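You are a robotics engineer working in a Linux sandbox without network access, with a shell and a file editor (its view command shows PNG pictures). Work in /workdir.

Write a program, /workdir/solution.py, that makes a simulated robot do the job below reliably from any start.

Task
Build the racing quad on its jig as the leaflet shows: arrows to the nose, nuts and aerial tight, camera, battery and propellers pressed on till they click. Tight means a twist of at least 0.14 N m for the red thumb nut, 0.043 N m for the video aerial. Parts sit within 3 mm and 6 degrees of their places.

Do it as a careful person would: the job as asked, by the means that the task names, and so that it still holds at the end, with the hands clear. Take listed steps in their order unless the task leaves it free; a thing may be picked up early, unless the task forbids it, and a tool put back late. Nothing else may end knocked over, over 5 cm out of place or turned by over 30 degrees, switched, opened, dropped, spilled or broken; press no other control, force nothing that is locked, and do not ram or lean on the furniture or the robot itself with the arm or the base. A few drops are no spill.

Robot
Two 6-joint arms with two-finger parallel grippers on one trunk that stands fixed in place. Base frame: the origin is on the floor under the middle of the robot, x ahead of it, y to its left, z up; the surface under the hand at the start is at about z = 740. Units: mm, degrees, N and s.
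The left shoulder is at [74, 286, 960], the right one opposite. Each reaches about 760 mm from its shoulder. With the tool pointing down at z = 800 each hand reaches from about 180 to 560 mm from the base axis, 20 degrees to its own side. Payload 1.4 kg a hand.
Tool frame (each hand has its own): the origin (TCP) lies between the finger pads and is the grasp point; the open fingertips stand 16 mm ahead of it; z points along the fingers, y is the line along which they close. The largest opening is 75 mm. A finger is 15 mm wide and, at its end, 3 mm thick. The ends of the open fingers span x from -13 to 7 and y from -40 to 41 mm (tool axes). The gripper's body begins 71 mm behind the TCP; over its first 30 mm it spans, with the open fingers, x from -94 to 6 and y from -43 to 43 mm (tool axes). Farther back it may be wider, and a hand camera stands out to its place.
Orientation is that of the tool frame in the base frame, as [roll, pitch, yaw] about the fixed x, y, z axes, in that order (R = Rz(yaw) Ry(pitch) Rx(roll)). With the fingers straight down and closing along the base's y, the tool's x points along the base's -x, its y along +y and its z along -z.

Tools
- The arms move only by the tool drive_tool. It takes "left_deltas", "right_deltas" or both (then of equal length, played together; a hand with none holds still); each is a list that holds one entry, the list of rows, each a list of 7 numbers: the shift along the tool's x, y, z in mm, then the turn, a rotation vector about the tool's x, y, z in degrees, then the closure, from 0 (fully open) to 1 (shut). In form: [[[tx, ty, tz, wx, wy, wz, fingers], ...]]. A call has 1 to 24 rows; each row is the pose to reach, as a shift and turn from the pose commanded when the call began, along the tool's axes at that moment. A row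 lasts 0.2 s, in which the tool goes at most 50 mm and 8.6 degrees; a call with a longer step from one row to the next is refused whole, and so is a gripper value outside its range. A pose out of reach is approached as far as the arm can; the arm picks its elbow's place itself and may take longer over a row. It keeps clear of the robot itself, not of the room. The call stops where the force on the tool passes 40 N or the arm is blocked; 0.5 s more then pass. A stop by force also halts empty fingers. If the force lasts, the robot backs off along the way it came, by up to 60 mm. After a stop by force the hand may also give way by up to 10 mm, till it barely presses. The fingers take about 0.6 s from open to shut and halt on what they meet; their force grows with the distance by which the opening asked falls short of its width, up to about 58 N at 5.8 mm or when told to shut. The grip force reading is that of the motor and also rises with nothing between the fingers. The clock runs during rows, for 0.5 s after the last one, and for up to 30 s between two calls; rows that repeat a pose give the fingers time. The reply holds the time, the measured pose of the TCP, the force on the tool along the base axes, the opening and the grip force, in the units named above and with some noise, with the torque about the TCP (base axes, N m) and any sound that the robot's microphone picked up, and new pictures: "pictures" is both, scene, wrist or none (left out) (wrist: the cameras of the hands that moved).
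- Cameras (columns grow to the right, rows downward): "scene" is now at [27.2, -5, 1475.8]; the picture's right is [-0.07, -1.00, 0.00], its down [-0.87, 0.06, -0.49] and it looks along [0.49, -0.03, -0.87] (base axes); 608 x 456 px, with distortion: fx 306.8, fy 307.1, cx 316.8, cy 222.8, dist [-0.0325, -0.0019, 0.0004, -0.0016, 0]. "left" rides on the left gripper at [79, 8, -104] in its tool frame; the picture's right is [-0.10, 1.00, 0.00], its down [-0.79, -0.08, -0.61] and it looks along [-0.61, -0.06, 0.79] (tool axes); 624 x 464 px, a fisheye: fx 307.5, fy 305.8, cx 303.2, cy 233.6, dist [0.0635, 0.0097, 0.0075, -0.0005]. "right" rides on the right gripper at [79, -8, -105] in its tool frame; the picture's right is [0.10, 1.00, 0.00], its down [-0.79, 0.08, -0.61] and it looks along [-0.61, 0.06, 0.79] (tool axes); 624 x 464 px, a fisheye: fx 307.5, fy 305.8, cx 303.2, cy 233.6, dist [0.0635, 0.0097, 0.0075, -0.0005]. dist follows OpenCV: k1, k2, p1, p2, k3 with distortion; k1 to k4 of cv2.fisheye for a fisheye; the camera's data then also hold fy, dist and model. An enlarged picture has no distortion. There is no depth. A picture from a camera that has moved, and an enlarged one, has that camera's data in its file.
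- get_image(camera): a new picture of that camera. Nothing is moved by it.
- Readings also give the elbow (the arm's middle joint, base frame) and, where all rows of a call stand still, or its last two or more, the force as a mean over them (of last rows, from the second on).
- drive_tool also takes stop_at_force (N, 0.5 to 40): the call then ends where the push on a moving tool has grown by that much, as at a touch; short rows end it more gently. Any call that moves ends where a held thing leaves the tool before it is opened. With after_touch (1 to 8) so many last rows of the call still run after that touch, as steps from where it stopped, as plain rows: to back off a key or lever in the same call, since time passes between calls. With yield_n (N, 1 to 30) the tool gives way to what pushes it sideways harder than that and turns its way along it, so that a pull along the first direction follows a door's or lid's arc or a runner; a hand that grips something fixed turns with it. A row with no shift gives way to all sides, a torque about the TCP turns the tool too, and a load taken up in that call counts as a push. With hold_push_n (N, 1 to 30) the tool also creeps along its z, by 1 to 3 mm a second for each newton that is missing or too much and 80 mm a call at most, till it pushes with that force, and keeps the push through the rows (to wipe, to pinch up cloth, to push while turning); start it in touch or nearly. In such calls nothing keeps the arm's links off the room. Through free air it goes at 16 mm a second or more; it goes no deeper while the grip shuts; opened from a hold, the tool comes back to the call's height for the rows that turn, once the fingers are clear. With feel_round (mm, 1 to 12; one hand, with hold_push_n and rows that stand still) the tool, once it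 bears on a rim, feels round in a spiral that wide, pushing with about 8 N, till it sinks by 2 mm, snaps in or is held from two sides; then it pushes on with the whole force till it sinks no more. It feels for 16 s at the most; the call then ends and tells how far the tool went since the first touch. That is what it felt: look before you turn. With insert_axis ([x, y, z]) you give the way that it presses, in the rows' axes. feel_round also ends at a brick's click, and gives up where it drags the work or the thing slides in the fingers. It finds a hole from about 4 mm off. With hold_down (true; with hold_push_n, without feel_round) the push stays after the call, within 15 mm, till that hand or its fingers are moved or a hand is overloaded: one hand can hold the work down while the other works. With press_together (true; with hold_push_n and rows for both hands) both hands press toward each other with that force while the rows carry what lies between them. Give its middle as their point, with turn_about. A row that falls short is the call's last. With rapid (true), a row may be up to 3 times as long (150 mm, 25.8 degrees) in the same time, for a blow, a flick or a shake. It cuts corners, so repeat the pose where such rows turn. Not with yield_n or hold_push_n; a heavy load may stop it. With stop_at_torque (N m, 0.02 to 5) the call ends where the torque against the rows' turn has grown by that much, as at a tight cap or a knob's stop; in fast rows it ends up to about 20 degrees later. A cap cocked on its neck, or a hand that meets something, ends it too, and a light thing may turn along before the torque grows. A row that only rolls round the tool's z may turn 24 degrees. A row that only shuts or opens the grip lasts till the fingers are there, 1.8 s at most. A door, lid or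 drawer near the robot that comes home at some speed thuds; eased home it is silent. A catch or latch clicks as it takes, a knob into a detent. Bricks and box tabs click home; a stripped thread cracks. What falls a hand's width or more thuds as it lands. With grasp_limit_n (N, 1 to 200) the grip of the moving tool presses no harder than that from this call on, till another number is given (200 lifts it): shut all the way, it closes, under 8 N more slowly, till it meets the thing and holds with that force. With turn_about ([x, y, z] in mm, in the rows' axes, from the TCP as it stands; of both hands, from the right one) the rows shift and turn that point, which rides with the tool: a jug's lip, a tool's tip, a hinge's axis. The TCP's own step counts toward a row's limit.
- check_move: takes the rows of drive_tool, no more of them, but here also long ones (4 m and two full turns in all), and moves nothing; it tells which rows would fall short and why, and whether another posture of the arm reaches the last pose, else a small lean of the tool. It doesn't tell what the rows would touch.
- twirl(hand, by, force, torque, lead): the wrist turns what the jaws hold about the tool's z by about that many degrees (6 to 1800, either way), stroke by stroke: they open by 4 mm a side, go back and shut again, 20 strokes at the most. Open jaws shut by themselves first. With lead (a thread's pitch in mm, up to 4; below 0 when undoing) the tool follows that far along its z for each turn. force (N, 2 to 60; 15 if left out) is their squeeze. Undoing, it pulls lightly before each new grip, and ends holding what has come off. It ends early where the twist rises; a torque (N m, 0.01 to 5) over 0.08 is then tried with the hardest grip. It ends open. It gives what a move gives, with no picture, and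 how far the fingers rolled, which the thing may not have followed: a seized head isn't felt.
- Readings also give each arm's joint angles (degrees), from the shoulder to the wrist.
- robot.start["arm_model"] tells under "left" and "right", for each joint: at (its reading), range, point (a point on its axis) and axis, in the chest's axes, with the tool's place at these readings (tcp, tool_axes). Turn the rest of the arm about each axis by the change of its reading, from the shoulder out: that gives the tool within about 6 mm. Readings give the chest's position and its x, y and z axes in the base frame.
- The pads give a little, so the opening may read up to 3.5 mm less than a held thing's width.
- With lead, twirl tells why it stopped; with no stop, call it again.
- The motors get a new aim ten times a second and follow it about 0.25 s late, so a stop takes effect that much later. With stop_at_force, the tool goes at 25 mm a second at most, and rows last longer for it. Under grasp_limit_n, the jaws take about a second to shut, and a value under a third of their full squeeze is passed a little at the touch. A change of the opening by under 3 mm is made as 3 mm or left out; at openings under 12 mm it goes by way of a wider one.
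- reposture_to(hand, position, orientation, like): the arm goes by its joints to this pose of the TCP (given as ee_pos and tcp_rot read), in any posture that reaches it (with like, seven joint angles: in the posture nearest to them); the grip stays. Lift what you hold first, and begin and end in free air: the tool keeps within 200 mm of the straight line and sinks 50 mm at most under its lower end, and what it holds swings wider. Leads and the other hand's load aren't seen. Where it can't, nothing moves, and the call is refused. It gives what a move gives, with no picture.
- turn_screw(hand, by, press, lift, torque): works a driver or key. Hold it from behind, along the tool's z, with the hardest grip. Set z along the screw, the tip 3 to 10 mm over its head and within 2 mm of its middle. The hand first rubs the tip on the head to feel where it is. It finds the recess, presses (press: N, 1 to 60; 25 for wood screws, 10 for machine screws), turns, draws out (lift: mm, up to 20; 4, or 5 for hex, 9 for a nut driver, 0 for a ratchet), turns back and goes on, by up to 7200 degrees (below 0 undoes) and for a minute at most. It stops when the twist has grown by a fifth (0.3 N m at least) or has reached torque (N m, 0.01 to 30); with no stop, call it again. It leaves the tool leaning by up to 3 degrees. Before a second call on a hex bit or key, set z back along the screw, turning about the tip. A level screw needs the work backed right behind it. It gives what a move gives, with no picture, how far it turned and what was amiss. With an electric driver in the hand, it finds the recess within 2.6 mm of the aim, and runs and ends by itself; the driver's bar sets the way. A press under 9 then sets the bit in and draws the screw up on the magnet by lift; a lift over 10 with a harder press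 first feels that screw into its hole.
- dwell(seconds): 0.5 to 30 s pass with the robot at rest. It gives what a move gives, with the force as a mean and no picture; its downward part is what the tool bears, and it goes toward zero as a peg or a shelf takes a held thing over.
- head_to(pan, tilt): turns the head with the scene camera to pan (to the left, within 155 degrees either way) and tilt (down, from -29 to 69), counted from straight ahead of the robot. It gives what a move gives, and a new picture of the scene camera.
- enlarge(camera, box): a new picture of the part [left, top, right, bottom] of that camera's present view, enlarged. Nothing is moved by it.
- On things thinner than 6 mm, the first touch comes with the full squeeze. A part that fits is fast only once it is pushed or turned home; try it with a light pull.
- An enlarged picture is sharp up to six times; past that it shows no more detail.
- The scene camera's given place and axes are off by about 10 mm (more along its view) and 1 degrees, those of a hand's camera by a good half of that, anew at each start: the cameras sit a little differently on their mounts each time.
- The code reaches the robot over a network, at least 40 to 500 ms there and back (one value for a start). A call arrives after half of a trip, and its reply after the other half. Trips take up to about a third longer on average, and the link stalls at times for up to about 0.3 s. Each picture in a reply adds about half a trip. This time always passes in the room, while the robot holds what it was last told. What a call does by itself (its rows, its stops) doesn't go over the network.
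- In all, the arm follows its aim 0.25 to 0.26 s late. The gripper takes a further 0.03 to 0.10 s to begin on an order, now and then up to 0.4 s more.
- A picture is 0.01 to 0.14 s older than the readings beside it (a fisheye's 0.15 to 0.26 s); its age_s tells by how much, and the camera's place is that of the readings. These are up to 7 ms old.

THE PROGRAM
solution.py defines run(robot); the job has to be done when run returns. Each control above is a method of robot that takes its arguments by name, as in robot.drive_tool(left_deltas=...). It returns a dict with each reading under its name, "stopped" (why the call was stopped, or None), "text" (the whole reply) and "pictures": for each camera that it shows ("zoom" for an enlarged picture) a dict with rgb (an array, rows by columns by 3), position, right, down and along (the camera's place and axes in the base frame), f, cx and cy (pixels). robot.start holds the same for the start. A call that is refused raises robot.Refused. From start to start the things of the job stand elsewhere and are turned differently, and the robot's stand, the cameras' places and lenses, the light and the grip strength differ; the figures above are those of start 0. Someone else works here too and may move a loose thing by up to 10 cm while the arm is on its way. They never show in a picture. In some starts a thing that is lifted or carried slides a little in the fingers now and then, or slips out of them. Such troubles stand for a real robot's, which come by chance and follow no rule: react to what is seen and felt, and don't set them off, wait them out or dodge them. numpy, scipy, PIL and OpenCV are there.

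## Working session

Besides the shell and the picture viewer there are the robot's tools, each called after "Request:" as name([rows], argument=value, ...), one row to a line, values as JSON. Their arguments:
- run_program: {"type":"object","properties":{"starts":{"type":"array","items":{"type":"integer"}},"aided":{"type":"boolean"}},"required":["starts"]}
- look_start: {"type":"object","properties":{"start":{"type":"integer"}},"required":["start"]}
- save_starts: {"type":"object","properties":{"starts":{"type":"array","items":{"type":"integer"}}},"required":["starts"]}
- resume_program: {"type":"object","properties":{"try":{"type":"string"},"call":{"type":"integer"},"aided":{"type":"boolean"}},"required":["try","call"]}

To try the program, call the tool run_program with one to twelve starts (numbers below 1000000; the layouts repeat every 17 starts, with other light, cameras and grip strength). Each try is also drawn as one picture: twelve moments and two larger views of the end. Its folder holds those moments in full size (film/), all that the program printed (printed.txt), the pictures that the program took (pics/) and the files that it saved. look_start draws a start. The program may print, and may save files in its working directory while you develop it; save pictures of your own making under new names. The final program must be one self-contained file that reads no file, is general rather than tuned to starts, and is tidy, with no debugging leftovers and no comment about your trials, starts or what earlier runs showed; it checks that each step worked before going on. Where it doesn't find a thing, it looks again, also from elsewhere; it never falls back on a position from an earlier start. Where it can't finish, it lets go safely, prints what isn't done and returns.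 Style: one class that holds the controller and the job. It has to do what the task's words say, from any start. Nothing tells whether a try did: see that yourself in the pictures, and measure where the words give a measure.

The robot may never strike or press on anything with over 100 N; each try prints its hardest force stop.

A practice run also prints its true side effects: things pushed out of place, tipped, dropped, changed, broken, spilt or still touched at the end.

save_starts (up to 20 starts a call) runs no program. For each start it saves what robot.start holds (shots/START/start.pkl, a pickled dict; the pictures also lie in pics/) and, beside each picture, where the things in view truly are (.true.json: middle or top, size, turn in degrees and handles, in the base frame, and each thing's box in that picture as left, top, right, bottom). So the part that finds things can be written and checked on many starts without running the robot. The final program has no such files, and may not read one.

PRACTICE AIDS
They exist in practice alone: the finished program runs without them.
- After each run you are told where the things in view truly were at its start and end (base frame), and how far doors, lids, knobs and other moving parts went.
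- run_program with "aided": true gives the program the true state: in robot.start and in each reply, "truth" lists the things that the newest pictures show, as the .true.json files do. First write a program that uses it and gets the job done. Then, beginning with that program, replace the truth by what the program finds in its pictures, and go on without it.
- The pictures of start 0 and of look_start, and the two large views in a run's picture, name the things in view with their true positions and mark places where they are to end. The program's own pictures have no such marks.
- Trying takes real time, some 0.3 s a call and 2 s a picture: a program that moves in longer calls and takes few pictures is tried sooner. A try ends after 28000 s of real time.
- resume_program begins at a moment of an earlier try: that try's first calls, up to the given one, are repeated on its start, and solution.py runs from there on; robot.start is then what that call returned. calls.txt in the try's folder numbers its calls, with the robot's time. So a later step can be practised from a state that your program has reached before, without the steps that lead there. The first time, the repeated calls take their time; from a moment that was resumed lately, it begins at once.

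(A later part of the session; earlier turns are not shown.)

View /workdir/runs/033_start24/film.png

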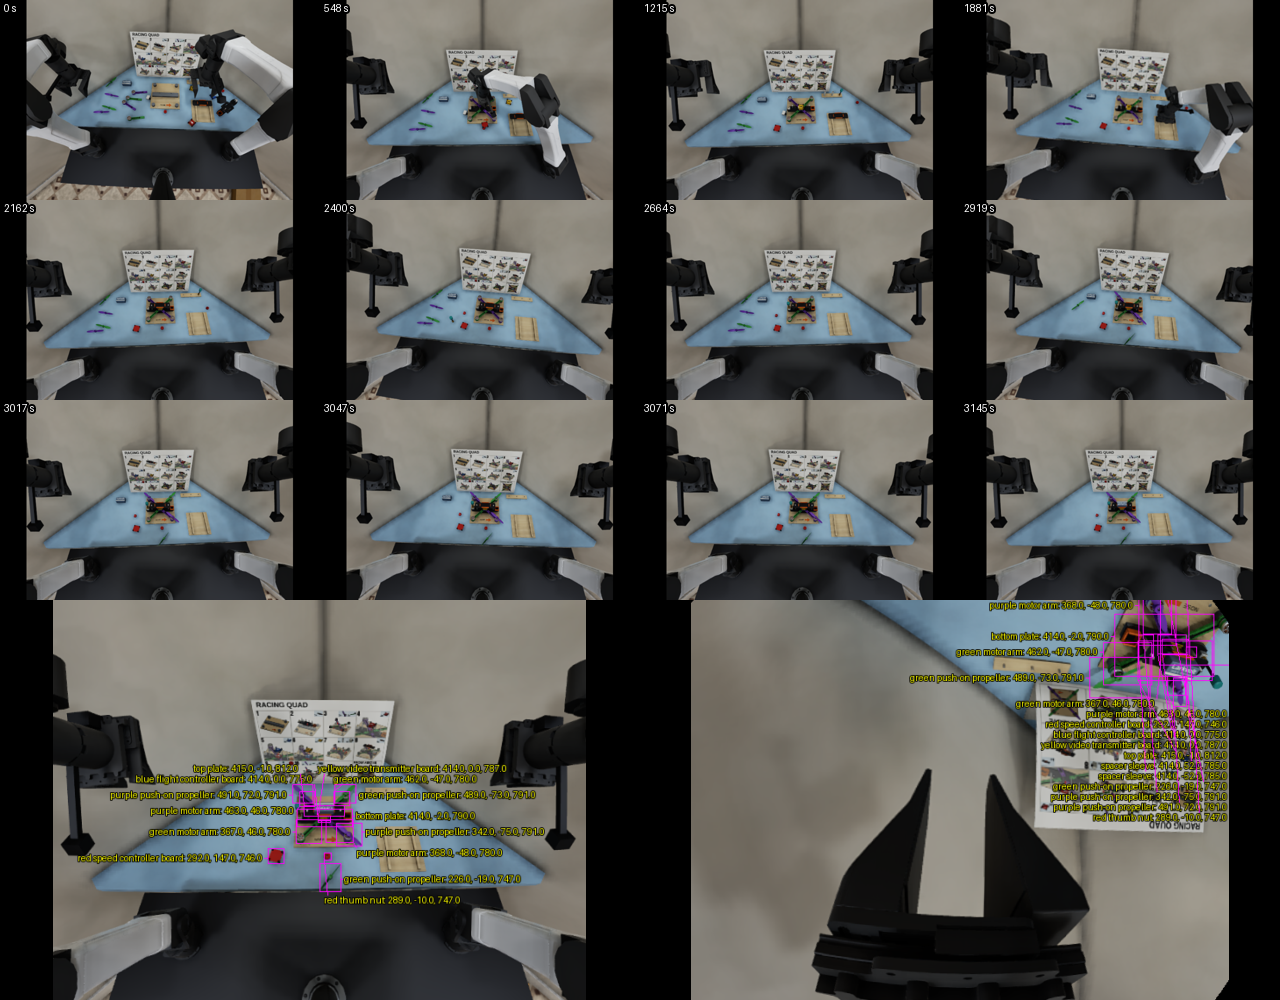

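```bash
cd /workdir && cat > dl.sh <<'E'
#!/bin/bash
grep -E "DROP|SPOT|FOUND|TROUBLE|GIVEUP|pick|seated" runs/$1/log.txt | grep -vE "^(FOUND|SPOT) [0-9]+  n" | sed -E 's/ n [0-9]+ [0-9]+s$//; s/ open .* from / from /; s/ w [0-9.]+ at / /; s/ +/ /g; s/\.0//g; s/\.([] ])/\1/g; s/ jig \[[^]]*\]//; s/seated True.*/OK/' | uniq -c | sed -E 's/^ +1 //' | cut -c1-${2:-150}
E
chmod +x dl.sh; ./dl.sh 033_start25 | head -120
```

```text
FOUND 12 ca[517 495 750]t90 s0.81 m1.63
 pick bottom plate left cost 0.6 final [-3 -3 38] pitch 12 12 from [ 313 -140 754] to [447 103 762]
DROP bottom plate from [442 86 828] [([338, 82, 761], -103, 119)]
TROUBLE the bottom plate slipped in the fingers
FOUND 50 grar[312 150 755] s0.76 m1.46
SPOT 56 bopl[335 78 761]t119 s0.86 m1.51
 pick bottom plate right cost 47.1 stop [-23 35 7] pitch 15 14 from [359 74 775] to [333 48 771]
TROUBLE the fingers did not get round the bottom plate
SPOT 78 bopl[335 78 761]t119 s0.79 m1.52
 pick bottom plate right cost 47.7 stop [-23 35 7] pitch 15 14 from [360 74 775] to [333 48 771]
FOUND 103 nu[288 38 747] s0.78 m1.55
SPOT 115 bopl[301 34 766]t91 s0.37 m0.95
 pick bottom plate left cost 20.2 drag [328.7 40.7 766.4] [42 0 0]
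FOUND 132 bopl[325 39 775]t5 s0.90 m1.65
 pick bottom plate left cost 0.4 final [ 3 -3 38] pitch 17 12 from [327 41 747] to [447 103 762]
 OK
 pick purple arm left cost 0 final [37 0 17] pitch 0 0 from [447 296 740] to [462 118 765]
DROP purple arm from [495 149 855] [([357, 275, 755], 76, 0), ([498, 151, 780], 42, 0)]
TROUBLE the purple arm slipped in the fingers
FOUND 177 puar[494 149 780] s0.59 m1.12 nu[277 41 750]t123 s0.77 m1.67
SPOT 179 puar[494 149 780] s0.72 m1.42
 pick purple arm left cost 2 final [37 0 17] pitch 0 0 from [462 118 765] to [462 118 765]
 OK
 pick purple arm left cost 1.5 final [40 0 18] pitch -12 -12 from [342 226 740] to [431 88 765]
DROP purple arm from [349 268 799] [([355, 272, 755], 76, 0), ([496, 153, 780], 45, 0)]
TROUBLE the purple arm slipped in the fingers
FOUND 213 puar[350 268 755] s0.70 m1.40
SPOT 215 puar[349 267 755] s0.69 m1.41
 pick green arm left cost 1.6 final [41 -0 18] pitch 12 12 from [319 105 740] to [431 118 765]
DROP green arm from [398 148 829] [([422, 146, 778], 131, 23), ([409, 274, 755], 106, 0)]
TROUBLE the green arm slipped in the fingers
SPOT 242 grar[420 144 776]t28 s0.78 m1.44
 pick green arm left cost 17.7 final [83 0 26] pitch 16 -12 from [452 109 782] to [431 118 765]
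 OK
 pick purple arm left cost 1.8 final [28 0 18] pitch -12 -12 from [339 224 740] to [432 88 765]
 OK
 pick green arm left cost 2.8 final [49 0 18] pitch 12 12 from [416 227 741] to [462 88 765]
 OK
 pick red board right cost 19 stop [ 1 -1 18] pitch 0 0 from [ 324 -297 740] to [292 113 740]
 pick red board left cost 5 final [-1 0 18] pitch 0 0 from [291 113 740] to [447 103 770]
 OK
 pick blue board right cost 10.4 final [-0 -4 18] pitch 32 32 from [ 517 -236 740] to [447 103 782]
DROP blue board from [439 102 831] [([447, 103, 797], -89, 48)]
TROUBLE the blue board slipped in the fingers
SPOT 372 blbo[448 95 792]t47 s0.58 m1.10
 pick blue board left cost 24.6 stop [19 25 17] pitch 0 45 from [444 95 788] to [292 -22 740]
TROUBLE the blue board lies another way round
SPOT 389 blbo[444 100 798]t47 s0.50 m0.99
 pick blue board left cost 25.1 stop [-0 -7 17] pitch -1 46 from [440 100 794] to [292 -22 740]
 pick blue board left cost 0.3 final [-2 -2 19] pitch 12 12 from [293 -22 740] to [447 103 782]
 OK
 pick yellow board left cost 10.8 final [-4 0 18] pitch 32 32 from [487 -77 740] to [447 103 794]
DROP yellow board from [455 71 855] [([471, 68, 778], -19, 132)]
TROUBLE the yellow board slipped in the fingers
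SPOT 455 yebo[468 65 778]t133 s0.73 m16
 pick yellow board left cost 42.7 stop [-25 -26 2] pitch 30 -38 from [468 60 782] to [292 108 762]
TROUBLE the yellow board was not grasped
SPOT 476 yebo[467 63 779]t167 s0.61 m1.31
 pick yellow board left cost 64.7 stop [ 0 2 -6] pitch 0 -50 from [466 62 784] to [292 119 780]
FOUND 501 yebo[287 100 746] s0.39 m19
SPOT 503 yebo[287 100 748]t177 s0.87 m1.63
 pick yellow board right cost 60.8 stop [19 22 -7] pitch 0 14 from [287 100 754] to [287 115 768]
TROUBLE the yellow board slipped in the fingers
FOUND 530 yebo[290 97 746] s0.36 m18
SPOT 532 yebo[290 97 748]t178 s0.86 m1.63
 pick yellow board right cost 60.8 stop [-14 23 -8] pitch 0 23 from [290 97 754] to [288 110 767]
FOUND 562 yebo[293 111 746] s0.39 m19
SPOT 564 yebo[293 111 748]t178 s0.87 m1.64
 pick yellow board right cost 61 stop [23 14 -8] pitch 0 27 from [292 111 754] to [288 111 767]
FOUND 594 yebo[293 117 746] s0.38 m19
SPOT 596 yebo[293 117 747]t178 s0.82 m1.60
 pick yellow board right cost 60.9 stop [-14 23 -8] pitch 0 9 from [292 117 753] to [289 109 765]
TROUBLE the yellow board lies another way round
TROUBLE no way was found to move the yellow board
GIVEUP no way was found to move the yellow board
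 pick camera left cost 17.8 drag [531.6 490.4 749.6] [-35 -60.6 0 ]
FOUND 639 ca[497 439 750]t90 s0.86 m1.63
 pick camera left cost 25.2 stop [ 4 9 29] pitch 47 -43 from [511 437 750] to [289 191 740]
 pick camera left cost 6.1 final [-2 0 32] pitch 0 0 from [289 191 740] to [448 26 765]
DROP camera from [447 20 803] []
TROUBLE still held
FOUND 681 ca[306 -25 753] s0.87 m1.69
 pick camera right cost 0.7 final [ 3 -0 32] pitch 12 12 from [306 -21 740] to [448 26 765]
TROUBLE the camera could not be lined up
FOUND 709 ca[307 -19 753] s0.88 m1.71
 pick camera right cost 1.3 final [ 5 -0 33] pitch 22 22 from [307 -15 740] to [448 26 765]
TROUBLE the camera could not be lined up
FOUND 739 ca[307 -20 753] s0.89 m1.69
 pick camera right cost 2.4 final [ 6 -0 32] pitch 32 32 from [307 -15 740] to [448 26 765]
TROUBLE the camera could not be lined up
FOUND 767 ca[307 -18 753] s0.90 m1.72
 pick camera right cost 2.7 final [ 3 -0 32] pitch 12 12 from [307 -14 740] to [448 26 765]
TROUBLE the camera could not be lined up
FOUND 795 ca[307 -19 753] s0.88 m1.70
 pick camera right cost 3.3 final [ 5 -0 33] pitch 22 22 from [307 -15 740] to [448 26 765]
TROUBLE the camera could not be lined up
GIVEUP the camera could not be lined up
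FOUND 823 ca[308 -20 753] s0.89 m1.70
 pick sleeve right cost 3 final [-5 0 43] pitch 22 22 from [ 564 -121 746] to [447 51 765]
DROP sleeve from [443 54 867] [([565, -64, 767], -90, 0), ([453, 63, 793], -46, 3)]
TROUBLE the sleeve slipped in the fingers
FOUND 847 sl[390 6 767] s0.44 m0.89
SPOT 849 sl[356 151 763]t35 s0.61 m13
 pick sleeve left cost 13.2 final [-3 0 43] pitch 23 -12 from [365 143 746] to [447 51 765]
TROUBLE the fingers did not get round the sleeve
FOUND 866 sl[348 149 767] s0.31 m0.83
SPOT 868 sl[424 55 768]t175 s0.72 m1.39
     10 TROUBLE no way was found to move the sleeve
GIVEUP no way was found to move the sleeve
 pick top plate left cost 3.5 final [-5 0 18] pitch 22 22 from [ 397 -138 754] to [447 103 807]
DROP top plate from [421 -91 812] [([409, -114, 757], -92, 7)]
TROUBLE the top plate slipped in the fingers
FOUND 994 topl[ 408 -118 759] s0.77 m1.67
 pick top plate left cost 2.8 final [ 5 -0 18] pitch 22 22 from [ 408 -118 754] to [447 103 807]
 seated False [ 0 0 -0.2 0.1 0.1 -0 ]
TROUBLE the top plate is not home
FOUND 1029 nu[390 -38 750]t90 s0.78 m1.68 sl[379 -18 761] s0.41 m0.91
SPOT 1031 topl[459 95 781]t7 s0.76 m1.29
 pick top plate left cost 28.5 stop [ 1 -16 22] pitch 0 4 from [459 94 776] to [292 248 740]
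FOUND 1055 topl[289 248 746] s0.94 m1.85
```

```bash
cd /workdir && grep -n -A30 "pick aerial left cost 0.1" runs/033_start24/log.txt | cut -c1-170 | sed -n 1,5p; awk '/pick aerial left cost 0.1/{f=1} f{print; n++} n>95{exit}' runs/033_start24/log.txt | tail -42 | cut -c1-170
```

```text
1467: pick aerial left cost 0.1 final w 17.8 at [-3.  0. 68.] pitch 0 0 open 33.8 33.8 stroke 150.0 from [305. 216. 740.] to [403.  68. 777.]
1468-  1385 drive l n13  [310.1 223.7 871.8] F [-2.  1. -0.] o 33.7 g 0.1  
1469-  1386 drive l n10  [309.4 224.1 847.8] F [ 0. -1. -0.] o 33.7 g 0.1  
1470-   miss [-1.   0.4  1.2] [-0.1 -0.2 -0.1] r257
1471-  1387 LOOK f711 0.1s tip [-0.3 -0.4 -0.2  0.1 -0.1  0.2] ji90 rebo71 nu76 ae77
  1422 drive l n1  [413.8  75.6 843.9] F [ 1. -1. -0.] o 27.5 g 0.2  
  1423 drive l n12 rapid=True [409.   72.  867.8] F [-0.  1. -1.] o 27.5 g 0.2  
  1424 drive l n10  [411.6  72.5 846.1] F [ 1. -1.  0.] o 27.5 g 0.1  
   miss [-0.3 -0.1  0.8] [-0.2 -0.3 -0.2] r413
  1425 drive l n1 grasp_lim=200.0 [410.2  72.7 844.8] F [ 1.  0. -0.] o 16.7 g 58.2  
  1426 drive l n21 stop_at_t=0.06 [414.7  76.7 844.4] F [ 2. -1.  2.] o 16.7 g 58.2  
   turn 0 -150 lag 0.5 Tz -0.01 o 16.7 [-1.6  0.5 -0.4] 
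  1427 drive l n1  [414.2  76.2 844.4] F [-1. -0. -0.] o 27.7 g 0.1  
  1428 drive l n12 rapid=True [410.1  71.7 869.1] F [ 4. -2.  0.] o 27.7 g 0.0  
  1429 drive l n10  [411.6  73.2 844.1] F [-0.  0.  1.] o 27.7 g 0.0  
   miss [-0.7 -0.7 -0.8] [-0.2 -0.3  0. ] r413
  1430 drive l n1 grasp_lim=200.0 [410.6  72.7 844.3] F [-1.  1. -0.] o 16.7 g 58.4  
  1431 drive l n21 stop_at_t=0.06 [414.   75.8 843.9] F [2. 0. 0.] o 16.7 g 57.5  
   turn 0 -150 lag 0.2 Tz 0.01 o 16.7 [-1.2  0.5 -0.6] 
  1432 drive l n1  [413.7  75.6 843.7] F [-1.  1. -0.] o 27.5 g 0.1  
  1433 drive l n12 rapid=True [411.2  70.3 868.5] F [ 2. -1. -0.] o 27.5 g 0.0  
  1434 drive l n10  [412.1  72.7 844.7] F [ 0. -1. -1.] o 27.5 g 0.0  
   miss [-0.  -0.5  0.1] [-0.1 -0.4  0. ] r413
  1435 drive l n1 grasp_lim=200.0 [410.7  72.  845.3] F [-0.  0. -0.] o 16.7 g 57.7  
  1436 drive l n21 stop_at_t=0.06 [409.9  73.9 844.4] F [-0. -1.  1.] o 16.7 g 57.6 stopped in row 6 (left hand): the torque grew by the amount asked; the commanded pose 
   turn 0 -35 lag 0.0 Tz -0.05 o 16.7 [-1.1 -0.3  0.7] STOP
  1437 drive l n1  [410.   74.  844.3] F [ 0.  0. -1.] o 27.7 g 0.0  
  1438 drive l n1  [410.   74.1 844.3] F [-0.  1.  0.] o 33.7 g 0.1  
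  1439 drive l n5  [409.2  74.4 883.3] F [-1. -0.  0.] o 33.7 g 0.0  
  1440 drive l n13  [ 298.   339.6 1127.2] F [1. 0. 0.] o 33.7 g 0.1  
SURVEY 1450 gone []
FOUND 1450  n 21 0s
MOVE 63 done 14 call 1450
 pick aerial left cost 0.2 final w 17.8 at [-3.  0. 68.] pitch 0 0 open 33.8 33.8 stroke 150.0 from [403.  68. 780.] to [403.  68. 777.]
  1451 drive l n12  [411.4  74.8 909.6] F [-3.  2. -2.] o 33.7 g 0.0  
  1452 drive l n10  [411.5  72.7 886.5] F [ 0. -0.  1.] o 33.7 g 0.1  
   miss [-0.1  0.1 -0.6] [-0.3 -0.4  0.3] r412
  1453 LOOK f708 0.7s tip [ 0.2 -0.2 -0.3  0.2  0.1  0.2] ji99 puar62 ba89 bopl38 puar6 grar56 yebo43 topl49 nu57 ae71
  1454 drive l n15  [411.   73.2 846.7] F [ 0.  0. -0.] o 33.7 g 0.1  
   miss [ 0.1 -0.4  0.9] [-0.4 -0.4  0.4] r412
  1455 LOOK f891 0.6s tip [ 0.3 -0.1 -1.1  0.1  0.1  0.1] ji71 puar57 sl94 bopl39 grar39 yebo38 topl58 ae68
  1456 drive l n1 grasp_lim=45.0 [410.5  73.5 845.7] F [ 1. -0.  0.] o 16.8 g 38.8  
 ON
  1457 drive l n7  [410.8  72.5 845.3] F [ 1. -1.  4.] o 16.7 g 41.6  
  1458 LOOK f892 0.7s tip [ 0.8  1.  -0.1  0.  -0.  -0. ] ji75 puar52 sl38 bopl39 grar44 yebo48 topl51 ae71 grip [-1.  -0.1  0.6 -0.1  0.3  0. ] SLID
 at [ 0.6 -0.5 -0.4 -0.3  0.3  0.4]
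  1459 drive l n21 stop_at_t=0.06 [409.4  72.3 845.5] F [ 2. -1.  2.] o 16.7 g 41.7 stopped in row 4 (left hand): the torque grew by the amount asked; the commanded pose 
```

```bash
cd /workdir && ./dl.sh 033_start26 120 | head -100
```

```text
 pick bottom plate right cost 1.9 final [19 -0 37] pitch 0 0 from [ 247 -204 754] to [380 40 762]
DROP bottom plate from [380 35 838] [([276, 4, 763], -91, 121)]
TROUBLE the bottom plate slipped in the fingers
SPOT 51 bopl[278 7 763]t121 s0.71 m1.17
 pick bottom plate left cost 51.2 stop [27 35 6] pitch 0 3 from [302 11 778] to [326 -16 775]
TROUBLE the fingers did not get round the bottom plate
SPOT 74 bopl[278 7 763]t121 s0.63 m0.91
 pick bottom plate right cost 50.1 stop [29 35 7] pitch 15 12 from [302 10 777] to [343 -38 775]
SPOT 109 bopl[313 -39 766]t111 s0.79 m1.58
 pick bottom plate right cost 47.6 stop [25 35 7] pitch 0 -2 from [339 -36 776] to [319 -69 770]
TROUBLE the bottom plate slipped in the fingers
FOUND 131 grar[348 219 755] s0.64 m1.32
SPOT 137 bopl[310 -76 761]t119 s0.72 m1.45
 pick bottom plate left cost 49.6 stop [23 35 7] pitch 15 13 from [335 -69 775] to [343 -35 771]
SPOT 165 bopl[163 -36 789]t140 s0.62 m19
TROUBLE no way was found to move the bottom plate
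SPOT 179 bopl[313 -40 783]t79 s0.38 m0.89
 pick bottom plate left cost 34.3 stop [-50 -9 28] pitch -15 52 from [340 -36 777] to [321 -39 746]
SPOT 205 bopl[315 -43 792]t1 s0.59 m1.35
 pick bottom plate right cost 0.3 final [-3 -3 38] pitch 12 12 from [315 -41 764] to [380 40 762]
 OK
 pick green arm left cost 1.8 final [49 0 18] pitch 12 12 from [324 181 740] to [396 25 765]
DROP green arm from [406 119 868] [([217, 253, 755], 89, 0), ([345, 231, 755], 118, 0)]
TROUBLE the green arm slipped in the fingers
FOUND 251 grar[343 235 755] s0.73 m1.38
SPOT 253 grar[343 235 755]t4 s0.83 m1.45
 pick purple arm left cost 0 final [37 0 17] pitch 0 0 from [399 200 740] to [395 56 765]
 OK
 pick green arm left cost 2 final [41 -0 18] pitch 13 12 from [365 195 741] to [365 55 765]
 OK
 pick green arm left cost 4.1 drag [214.7 210.3 740 ] [32.2 27 0 ]
FOUND 308 grar[242 284 755] s0.69 m1.38
SPOT 310 grar[241 284 753]t9 s0.82 m1.41
 pick green arm left cost 18.3 final [83 0 26] pitch -23 -32 from [243 239 739] to [396 25 765]
 OK
 pick purple arm left cost 27 stop [37 0 18] pitch -22 -22 from [270 2 740] to [318 255 740]
 pick purple arm left cost 0 final [37 0 17] pitch 0 0 from [317 254 740] to [365 25 765]
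DROP purple arm from [327 -10 850] [([348, -59, 762], -122, 94), ([427, 82, 780], 45, 0)]
TROUBLE the purple arm slipped in the fingers
SPOT 375 puar[351 -55 762]t95 s0.76 m1.54
 pick purple arm right cost 34.1 stop [ 81 -10 17] pitch 0 47 from [361 -10 774] to [426 -70 765]
FOUND 399 puar[ 408 -108 755] s0.73 m1.34
SPOT 401 puar[ 408 -108 755] s0.68 m1.36
 pick purple arm right cost 0.9 final [41 -0 18] pitch 12 12 from [424 -66 740] to [366 25 765]
 OK
 pick red board right cost 5.3 final [-0 -3 18] pitch 12 12 from [ 399 -260 740] to [380 40 770]
 OK
 pick blue board right cost 0.4 final [ 2 2 19] pitch 12 12 from [ 333 -341 740] to [381 40 782]
 OK
 pick yellow board right cost 2.3 drag [202 -84.3 740.3] [42 0 0]
FOUND 481 yebo[231 -82 746] s0.75 m1.51
 pick yellow board right cost 20.6 stop [-0 -1 19] pitch -22 -22 from [231 -82 740] to [ 420 -117 740]
 pick yellow board right cost 0 final [-1 -1 18] pitch 0 0 from [ 421 -118 740] to [380 40 794]
DROP yellow board from [375 42 841] [([381, 42, 805], -95, 27)]
TROUBLE the yellow board slipped in the fingers
SPOT 526 yebo[383 47 805]t27 s0.68 m1.31
 pick yellow board left cost 6.8 final [-3 0 19] pitch -5 22 from [383 50 800] to [380 40 794]
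 OK
 pick camera left cost 21.9 stop [ 4 -9 28] pitch 47 47 from [483 363 740] to [ 420 -113 740]
 pick camera right cost 0 final [ 2 -0 32] pitch 0 0 from [ 421 -113 740] to [381 -37 764]
 OK
 pick sleeve right cost 0 final [ 3 -0 42] pitch 0 0 from [ 498 -128 746] to [381 -12 765]
DROP sleeve from [ 497 -128 806] [([494, -135, 767], -103, 0), ([494, -190, 767], -90, 0)]
TROUBLE the sleeve slipped in the fingers
FOUND 607 sl[ 499 -129 767] s0.87 m1.60
 pick sleeve right cost 0 final [-3 0 42] pitch 0 0 from [ 499 -129 746] to [381 -12 765]
DROP sleeve from [384 -53 850] [([378, -89, 746], 166, 90), ([494, -190, 767], -90, 0)]
TROUBLE the sleeve slipped in the fingers
FOUND 638 sl[382 -84 746]t90 s0.99 m1.72
 pick sleeve right cost 0.3 final [-4 0 43] pitch 12 12 from [ 499 -183 746] to [381 -12 765]
 OK
 pick sleeve right cost 45.2 stop [12 -0 25] pitch 32 32 from [ 377 -105 746] to [ 412 -136 746]
 pick sleeve left cost 27.3 stop [11 0 38] pitch 46 -44 from [ 411 -135 746] to [300 198 740]
TROUBLE the fingers did not get round the sleeve
 pick sleeve left cost 29.3 stop [11 0 38] pitch 46 -44 from [ 411 -135 746] to [300 198 740]
SPOT 698 sl[ 577 -267 746]t90 s0.45 m1.29
TROUBLE the sleeve is not where it was
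FOUND 710 sl[ 419 -117 746]t90 s0.96 m1.58
 pick sleeve right cost 39.3 stop [11 0 33] pitch 0 0 from [427 -97 746] to [420 -96 746]
 pick sleeve right cost 24.3 stop [11 0 38] pitch 46 -44 from [420 -96 746] to [ 420 -117 740]
 pick sleeve right cost 1.2 final [-5 0 43] pitch 22 22 from [ 420 -117 740] to [380 92 765]
 OK
 pick top plate right cost 0.3 final [-3 0 18] pitch 12 12 from [ 332 -202 754] to [381 40 807]
DROP top plate from [380 41 836] [([377, 36, 818], -92, 12)]
TROUBLE the top plate slipped in the fingers
SPOT 794 topl[379 40 818]t12 s0.77 m1.30
 pick top plate left cost 0 final [-2 0 17] pitch 0 0 from [380 40 813] to [380 40 807]
 OK
 pick nut right cost 3.2 final [-5 0 23] pitch 22 22 from [ 428 -310 740] to [381 -12 809]
DROP nut from [427 -99 839] [([265, -367, 747], 29, 0)]
TROUBLE the nut slipped in the fingers
FOUND 835 nu[ 434 -119 750]t90 s0.72 m1.61
 pick nut right cost 3.5 final [-3 0 22] pitch 12 12 from [ 273 -366 740] to [381 -12 809]
DROP nut from [396 -48 860] [([398, -73, 747], 49, 0)]
TROUBLE the nut slipped in the fingers
FOUND 859 nu[402 -68 747] s0.78 m1.55
 pick nut right cost 3.3 final [ 5 -0 23] pitch 22 22 from [402 -68 740] to [381 -12 809]
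 pick nut right cost 4.6 final [ 3 -0 22] pitch 12 12 from [381 -12 813] to [381 -12 809]
TROUBLE the nut could not be lined up
FOUND 1024 ae[ 526 -264 748]t87 s0.67 m1.41 nu[ 437 -132 750]t57 s0.75 m1.57
```

```bash
cd /workdir && ./dl.sh 033_start27 120 | awk '/GIVEUP/{n++} {print} n>=3{exit}' | head -130
```

```text
FOUND 12 bopl[376 13 775]t3 s0.90 m1.66 ca[582 299 750]t90 s0.82 m1.51
 pick bottom plate left cost 4.4 final [10 0 38] pitch 24 22 from [378 12 744] to [519 16 762]
 OK
 pick green arm left cost 2.2 final [41 -0 18] pitch 22 22 from [390 118 740] to [504 31 765]
 OK
 pick purple arm left cost 4.7 final [40 0 18] pitch -12 -12 from [537 157 740] to [504 0 765]
 OK
 pick purple arm left cost 22 final [80 5 26] pitch 32 32 from [401 166 740] to [535 31 765]
DROP purple arm from [454 138 834] [([435, 172, 758], 101, 4), ([475, -12, 780], -135, 0)]
TROUBLE the purple arm slipped in the fingers
FOUND 119 puar[435 154 755] s0.69 m1.35
SPOT 121 puar[435 153 755] s0.62 m1.32
 pick purple arm left cost 21.9 final [82 6 26] pitch 32 32 from [445 110 740] to [535 31 765]
 OK
 pick green arm left cost 22 stop [39 -0 17] pitch 0 0 from [504 162 740] to [320 99 740]
 pick green arm left cost 9.1 final [ 9 0 18] pitch 32 32 from [321 100 740] to [535 1 765]
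DROP green arm from [465 21 858] [([474, 82, 780], 135, 0), ([431, 59, 761], -15, 0)]
TROUBLE the green arm slipped in the fingers
SPOT 194 grar[430 40 762] s0.72 m1.38
 pick green arm left cost 10.5 final [21 0 18] pitch 33 32 from [387 51 746] to [535 1 765]
 OK
 pick red board right cost 10.3 final [-0 -4 18] pitch 32 32 from [ 548 -137 740] to [520 16 770]
DROP red board from [538 -94 840] [([545, -104, 746], -94, 0)]
TROUBLE the red board slipped in the fingers
FOUND 236 rebo[ 544 -123 746] s0.79 m1.56
 pick red board right cost 11.6 final [-0 -6 18] pitch 40 40 from [ 544 -123 740] to [520 16 770]
 OK
 pick blue board right cost 17.6 stop [ 1 1 18] pitch 0 0 from [ 349 -111 740] to [337 -79 740]
 pick blue board left cost 7.7 final [-0 -3 19] pitch 22 22 from [338 -79 740] to [520 16 782]
 OK
 pick yellow board right cost 20.9 stop [-5 5 19] pitch 40 40 from [ 567 -373 740] to [337 -79 740]
 pick yellow board left cost 3.3 final [-4 -4 20] pitch 22 22 from [337 -79 740] to [520 16 794]
DROP yellow board from [438 -28 824] [([348, -35, 746], -102, 180)]
TROUBLE the yellow board slipped in the fingers
FOUND 330 yebo[347 -54 746] s0.36 m15
SPOT 332 yebo[346 -54 747]t178 s0.78 m1.59
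 pick yellow board right cost 72.5 stop [-22 -14 -8] pitch 0 0 from [346 -55 753] to [337 -79 753]
FOUND 356 yebo[339 -75 746] s0.37 m16
SPOT 358 yebo[339 -75 748]t178 s0.80 m1.58
 pick yellow board left cost 61.7 stop [-22 19 -8] pitch 0 -49 from [339 -75 754] to [335 45 767]
FOUND 390 yebo[333 37 746] s0.36 m13
SPOT 392 yebo[330 36 747]t178 s0.77 m1.57
 pick yellow board right cost 60.5 stop [-16 23 -8] pitch 0 5 from [330 37 753] to [333 -76 763]
FOUND 421 yebo[327 -75 746] s0.36 m14
SPOT 423 yebo[327 -76 748]t179 s0.81 m1.63
 pick yellow board right cost 60 stop [22 17 -8] pitch -15 35 from [327 -76 754] to [338 -84 767]
TROUBLE the yellow board lies another way round
 pick yellow board left cost 61.9 stop [ 19 -21 -8] pitch 0 51 from [327 -75 754] to [336 -74 765]
TROUBLE the yellow board lies another way round
 pick yellow board right cost 73.3 stop [ 22 -17 -8] pitch 0 0 from [327 -75 754] to [337 -79 752]
TROUBLE the yellow board lies another way round
GIVEUP the yellow board lies another way round
 pick camera left cost 40.3 stop [ 3 12 13] pitch 15 15 from [578 287 749] to [336 -3 750]
 pick camera left cost 23.3 stop [ 4 9 29] pitch 47 -43 from [335 -3 750] to [341 146 740]
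 pick camera right cost 3.7 final [ 6 -0 32] pitch 32 32 from [341 145 740] to [520 -61 765]
DROP camera from [352 109 844] []
TROUBLE the camera slipped in the fingers
FOUND 529 ca[343 123 753] s0.90 m1.59
 pick camera right cost 4.3 final [ 7 -0 32] pitch 40 40 from [347 123 740] to [520 -61 765]
 OK
 pick sleeve right cost 7.7 final [-6 0 43] pitch 32 32 from [ 635 -210 746] to [520 -36 765]
 OK
 pick sleeve right cost 14.1 final [-7 0 42] pitch 40 40 from [ 635 -154 746] to [519 68 765]
DROP sleeve from [521 68 834] [([522, 88, 826], -113, 5), ([521, -17, 785], -45, 0)]
TROUBLE still held
SPOT 605 sl[ 291 -378 748]t104 s0.66 m0.86
 pick sleeve right cost 36.9 stop [12 -0 26] pitch 8 22 from [ 291 -399 753] to [329 6 746]
TROUBLE the sleeve was not grasped
SPOT 628 sl[293 -64 761] s0.58 m1.16
 pick sleeve left cost 1 final [ 3 -0 43] pitch -12 -12 from [293 -64 740] to [520 68 765]
TROUBLE the sleeve is not where it was
SPOT 649 sl[ 291 -417 746]t90 s0.49 m0.81
 pick sleeve right cost 35.1 stop [11 -0 29] pitch 0 0 from [ 290 -396 746] to [337 5 746]
TROUBLE the sleeve was not grasped
SPOT 672 sl[ 290 -349 761] s0.36 m10
 pick sleeve right cost 8.6 final [ 7 -0 42] pitch 40 40 from [ 290 -349 740] to [520 68 765]
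SPOT 676 sl[361 134 746]t90 s0.67 m1.30
TROUBLE the sleeve is not where it was
SPOT 700 sl[ 294 -401 761] s0.47 m1.26
 pick sleeve right cost 9.4 final [-7 0 41] pitch 46 46 from [ 294 -401 740] to [520 68 765]
SPOT 704 sl[ 290 -427 762]t42 s0.39 m1.22
TROUBLE the sleeve is not where it was
SPOT 718 sl[ 290 -328 746]t90 s0.51 m0.92
 pick sleeve left cost 34.9 stop [11 0 38] pitch 46 -44 from [ 290 -349 746] to [337 26 740]
TROUBLE the fingers did not get round the sleeve
SPOT 740 sl[ 290 -370 749]t84 s0.60 m0.91
 pick sleeve right cost 19.7 stop [11 -0 30] pitch -34 50 from [ 290 -349 747] to [337 26 740]
TROUBLE the sleeve was not grasped
SPOT 762 sl[294 -37 746]t90 s0.60 m1.18
 pick sleeve left cost 22.1 stop [11 0 38] pitch 46 -44 from [293 -58 746] to [337 26 740]
TROUBLE the fingers did not get round the sleeve
SPOT 790 sl[ 296 -333 746]t90 s0.43 m1.22
 pick sleeve right cost 39.4 stop [12 -0 28] pitch 12 12 from [ 296 -312 746] to [329 6 746]
TROUBLE the sleeve was not grasped
SPOT 812 sl[ 290 -363 746]t90 s0.46 m0.93
 pick sleeve right cost 41.1 stop [11 -0 29] pitch 0 0 from [ 290 -342 746] to [337 5 746]
TROUBLE the sleeve was not grasped
GIVEUP the sleeve was not grasped
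 pick top plate right cost 7 final [-8 0 16] pitch 46 46 from [ 467 -224 754] to [520 16 807]
DROP top plate from [ 497 -173 828] [([478, -195, 759], -93, 0)]
TROUBLE the top plate slipped in the fingers
FOUND 857 topl[ 478 -216 760] s0.78 m1.71
 pick top plate right cost 7 final [ 8 -0 16] pitch 46 46 from [ 478 -216 754] to [520 16 807]
 OK
 pick nut right cost 13 final [-7 0 22] pitch 40 40 from [ 342 -337 740] to [520 -36 809]
DROP nut from [ 462 -163 824] [([395, -364, 747], 179, 0)]
TROUBLE the nut slipped in the fingers
FOUND 900 nu[587 -89 750]t57 s0.85 m1.60
SPOT 902 nu[592 -87 745]t94 s0.80 m1.46
     11 TROUBLE no way was found to move the nut
GIVEUP no way was found to move the nut
```

```bash
cd /workdir && grep -l "slipped" runs/0[0-2]*/log.txt runs/03[0-2]*/log.txt 2>/dev/null; for f in $(grep -l "slipped" runs/0[12]*/log.txt); do echo == $f; grep -B7 "slipped" $f | cut -c1-130 | grep -vE "miss|LOOK" | tail -24; done | head -90; ls runs | sed 's/_start/ /' | awk '{a[$1]=a[$1]" "$2} END{for(k in a) print k":"a[k]}' | sort | tr '\n' ';'
```

```text
runs/015_start0/log.txt
runs/015_start7/log.txt
runs/019_start0/log.txt
== runs/015_start0/log.txt
  37 drive r n24  [ 477.5 -220.5  825.3] F [-2. -1. -0.] o 44.5 g 40.2  
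  38 drive r n24  [485.9 -16.9 834.7] F [ 3.  3. -1.] o 44.5 g 40.5  
  39 drive r n1  [483.5  -7.8 834.2] F [ 0.  1. -1.] o 44.5 g 40.1  
  40 drive r n17  [480.2  -8.4 820.4] F [-2. -3.  6.] o 44.4 g 39.6  
  42 drive r n18  [490.4   0.1 810.2] F [ 3.  1. -1.] o 10.6 g 0.0 stopped in row 18 (right hand): the held thing left the tool; t
TROUBLE the bottom plate slipped out of the fingers
== runs/015_start7/log.txt
 is_on False [ 2.8 -3.3 53.6 -0.7 -1.   0. ]
  310 drive r n3  [412.7 -39.  867.5] F [0. 0. 0.] o 10.4 g 41.8  
TROUBLE the sleeve did not go on
  311 drive r n3  [412.8 -39.3 895.6] F [ 2.  2. -1.] o 10.4 g 41.8  
  312 drive r n20  [263.7 -95.1 810.2] F [-0.  1.  0.] o 10.4 g 41.4  
  313 drive r n17  [264.2 -98.  804.1] F [-2. -1.  1.] o 0.0 g 7.8 stopped in row 5 (right hand): the held thing left the tool; th
TROUBLE in recover the sleeve slipped out of the fingers
== runs/019_start0/log.txt
  47 drive l n15  [457.7 199.2 759.9] F [-0.  0.  0.] o 30.4 g 0.1  
  49 drive l n1 grasp_lim=45.0 [458.6 199.6 762.6] F [ 0.  0. -0.] o 12.8 g 41.9  
  50 drive l n6  [456.8 199.8 802.3] F [-1.  1. -2.] o 0.0 g 15.8 stopped in row 6 (left hand): the held thing left the tool; the 
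TROUBLE the green arm slipped out of the fingers
--
  84 drive l n15  [506.1 208.1 764.7] F [-0. -1.  0.] o 40.9 g 0.0  
  86 drive l n1 grasp_lim=45.0 [506.  208.5 764.6] F [ 0. -0.  1.] o 23.9 g 21.5  
  87 drive l n5  [505.  208.9 800.9] F [-2.  0.  0.] o 0.0 g 40.2 stopped in row 5 (left hand): the held thing left the tool; the 
TROUBLE the purple arm slipped out of the fingers
002: 1;003: 0;004: 0 1 10 11 2 3 4 5 6 7 8 9;005: 9;006: 10;007: 0 3;008: 11 12 13 14;009: 0 1 10 11 12 13 14 15 2 3 4 5 6 7 8 9;010: 0 12 4 7;011: 0 1 10 4;012: 2 9;013: 0 12 4 7;014: 0 12 4 7;015: 0 12 4 7;016: 7;017: 7;018: 7;019: 0 12 4 7;020: 0;021: 0;022: 0;023: 0;024: 0;025: 0;026: 14 2 7 9;027: 13 2 7 9;028: 20 21 22 23;029: 23;030: 23;031: 23;032: 23;033: 24 25 26 27;
```

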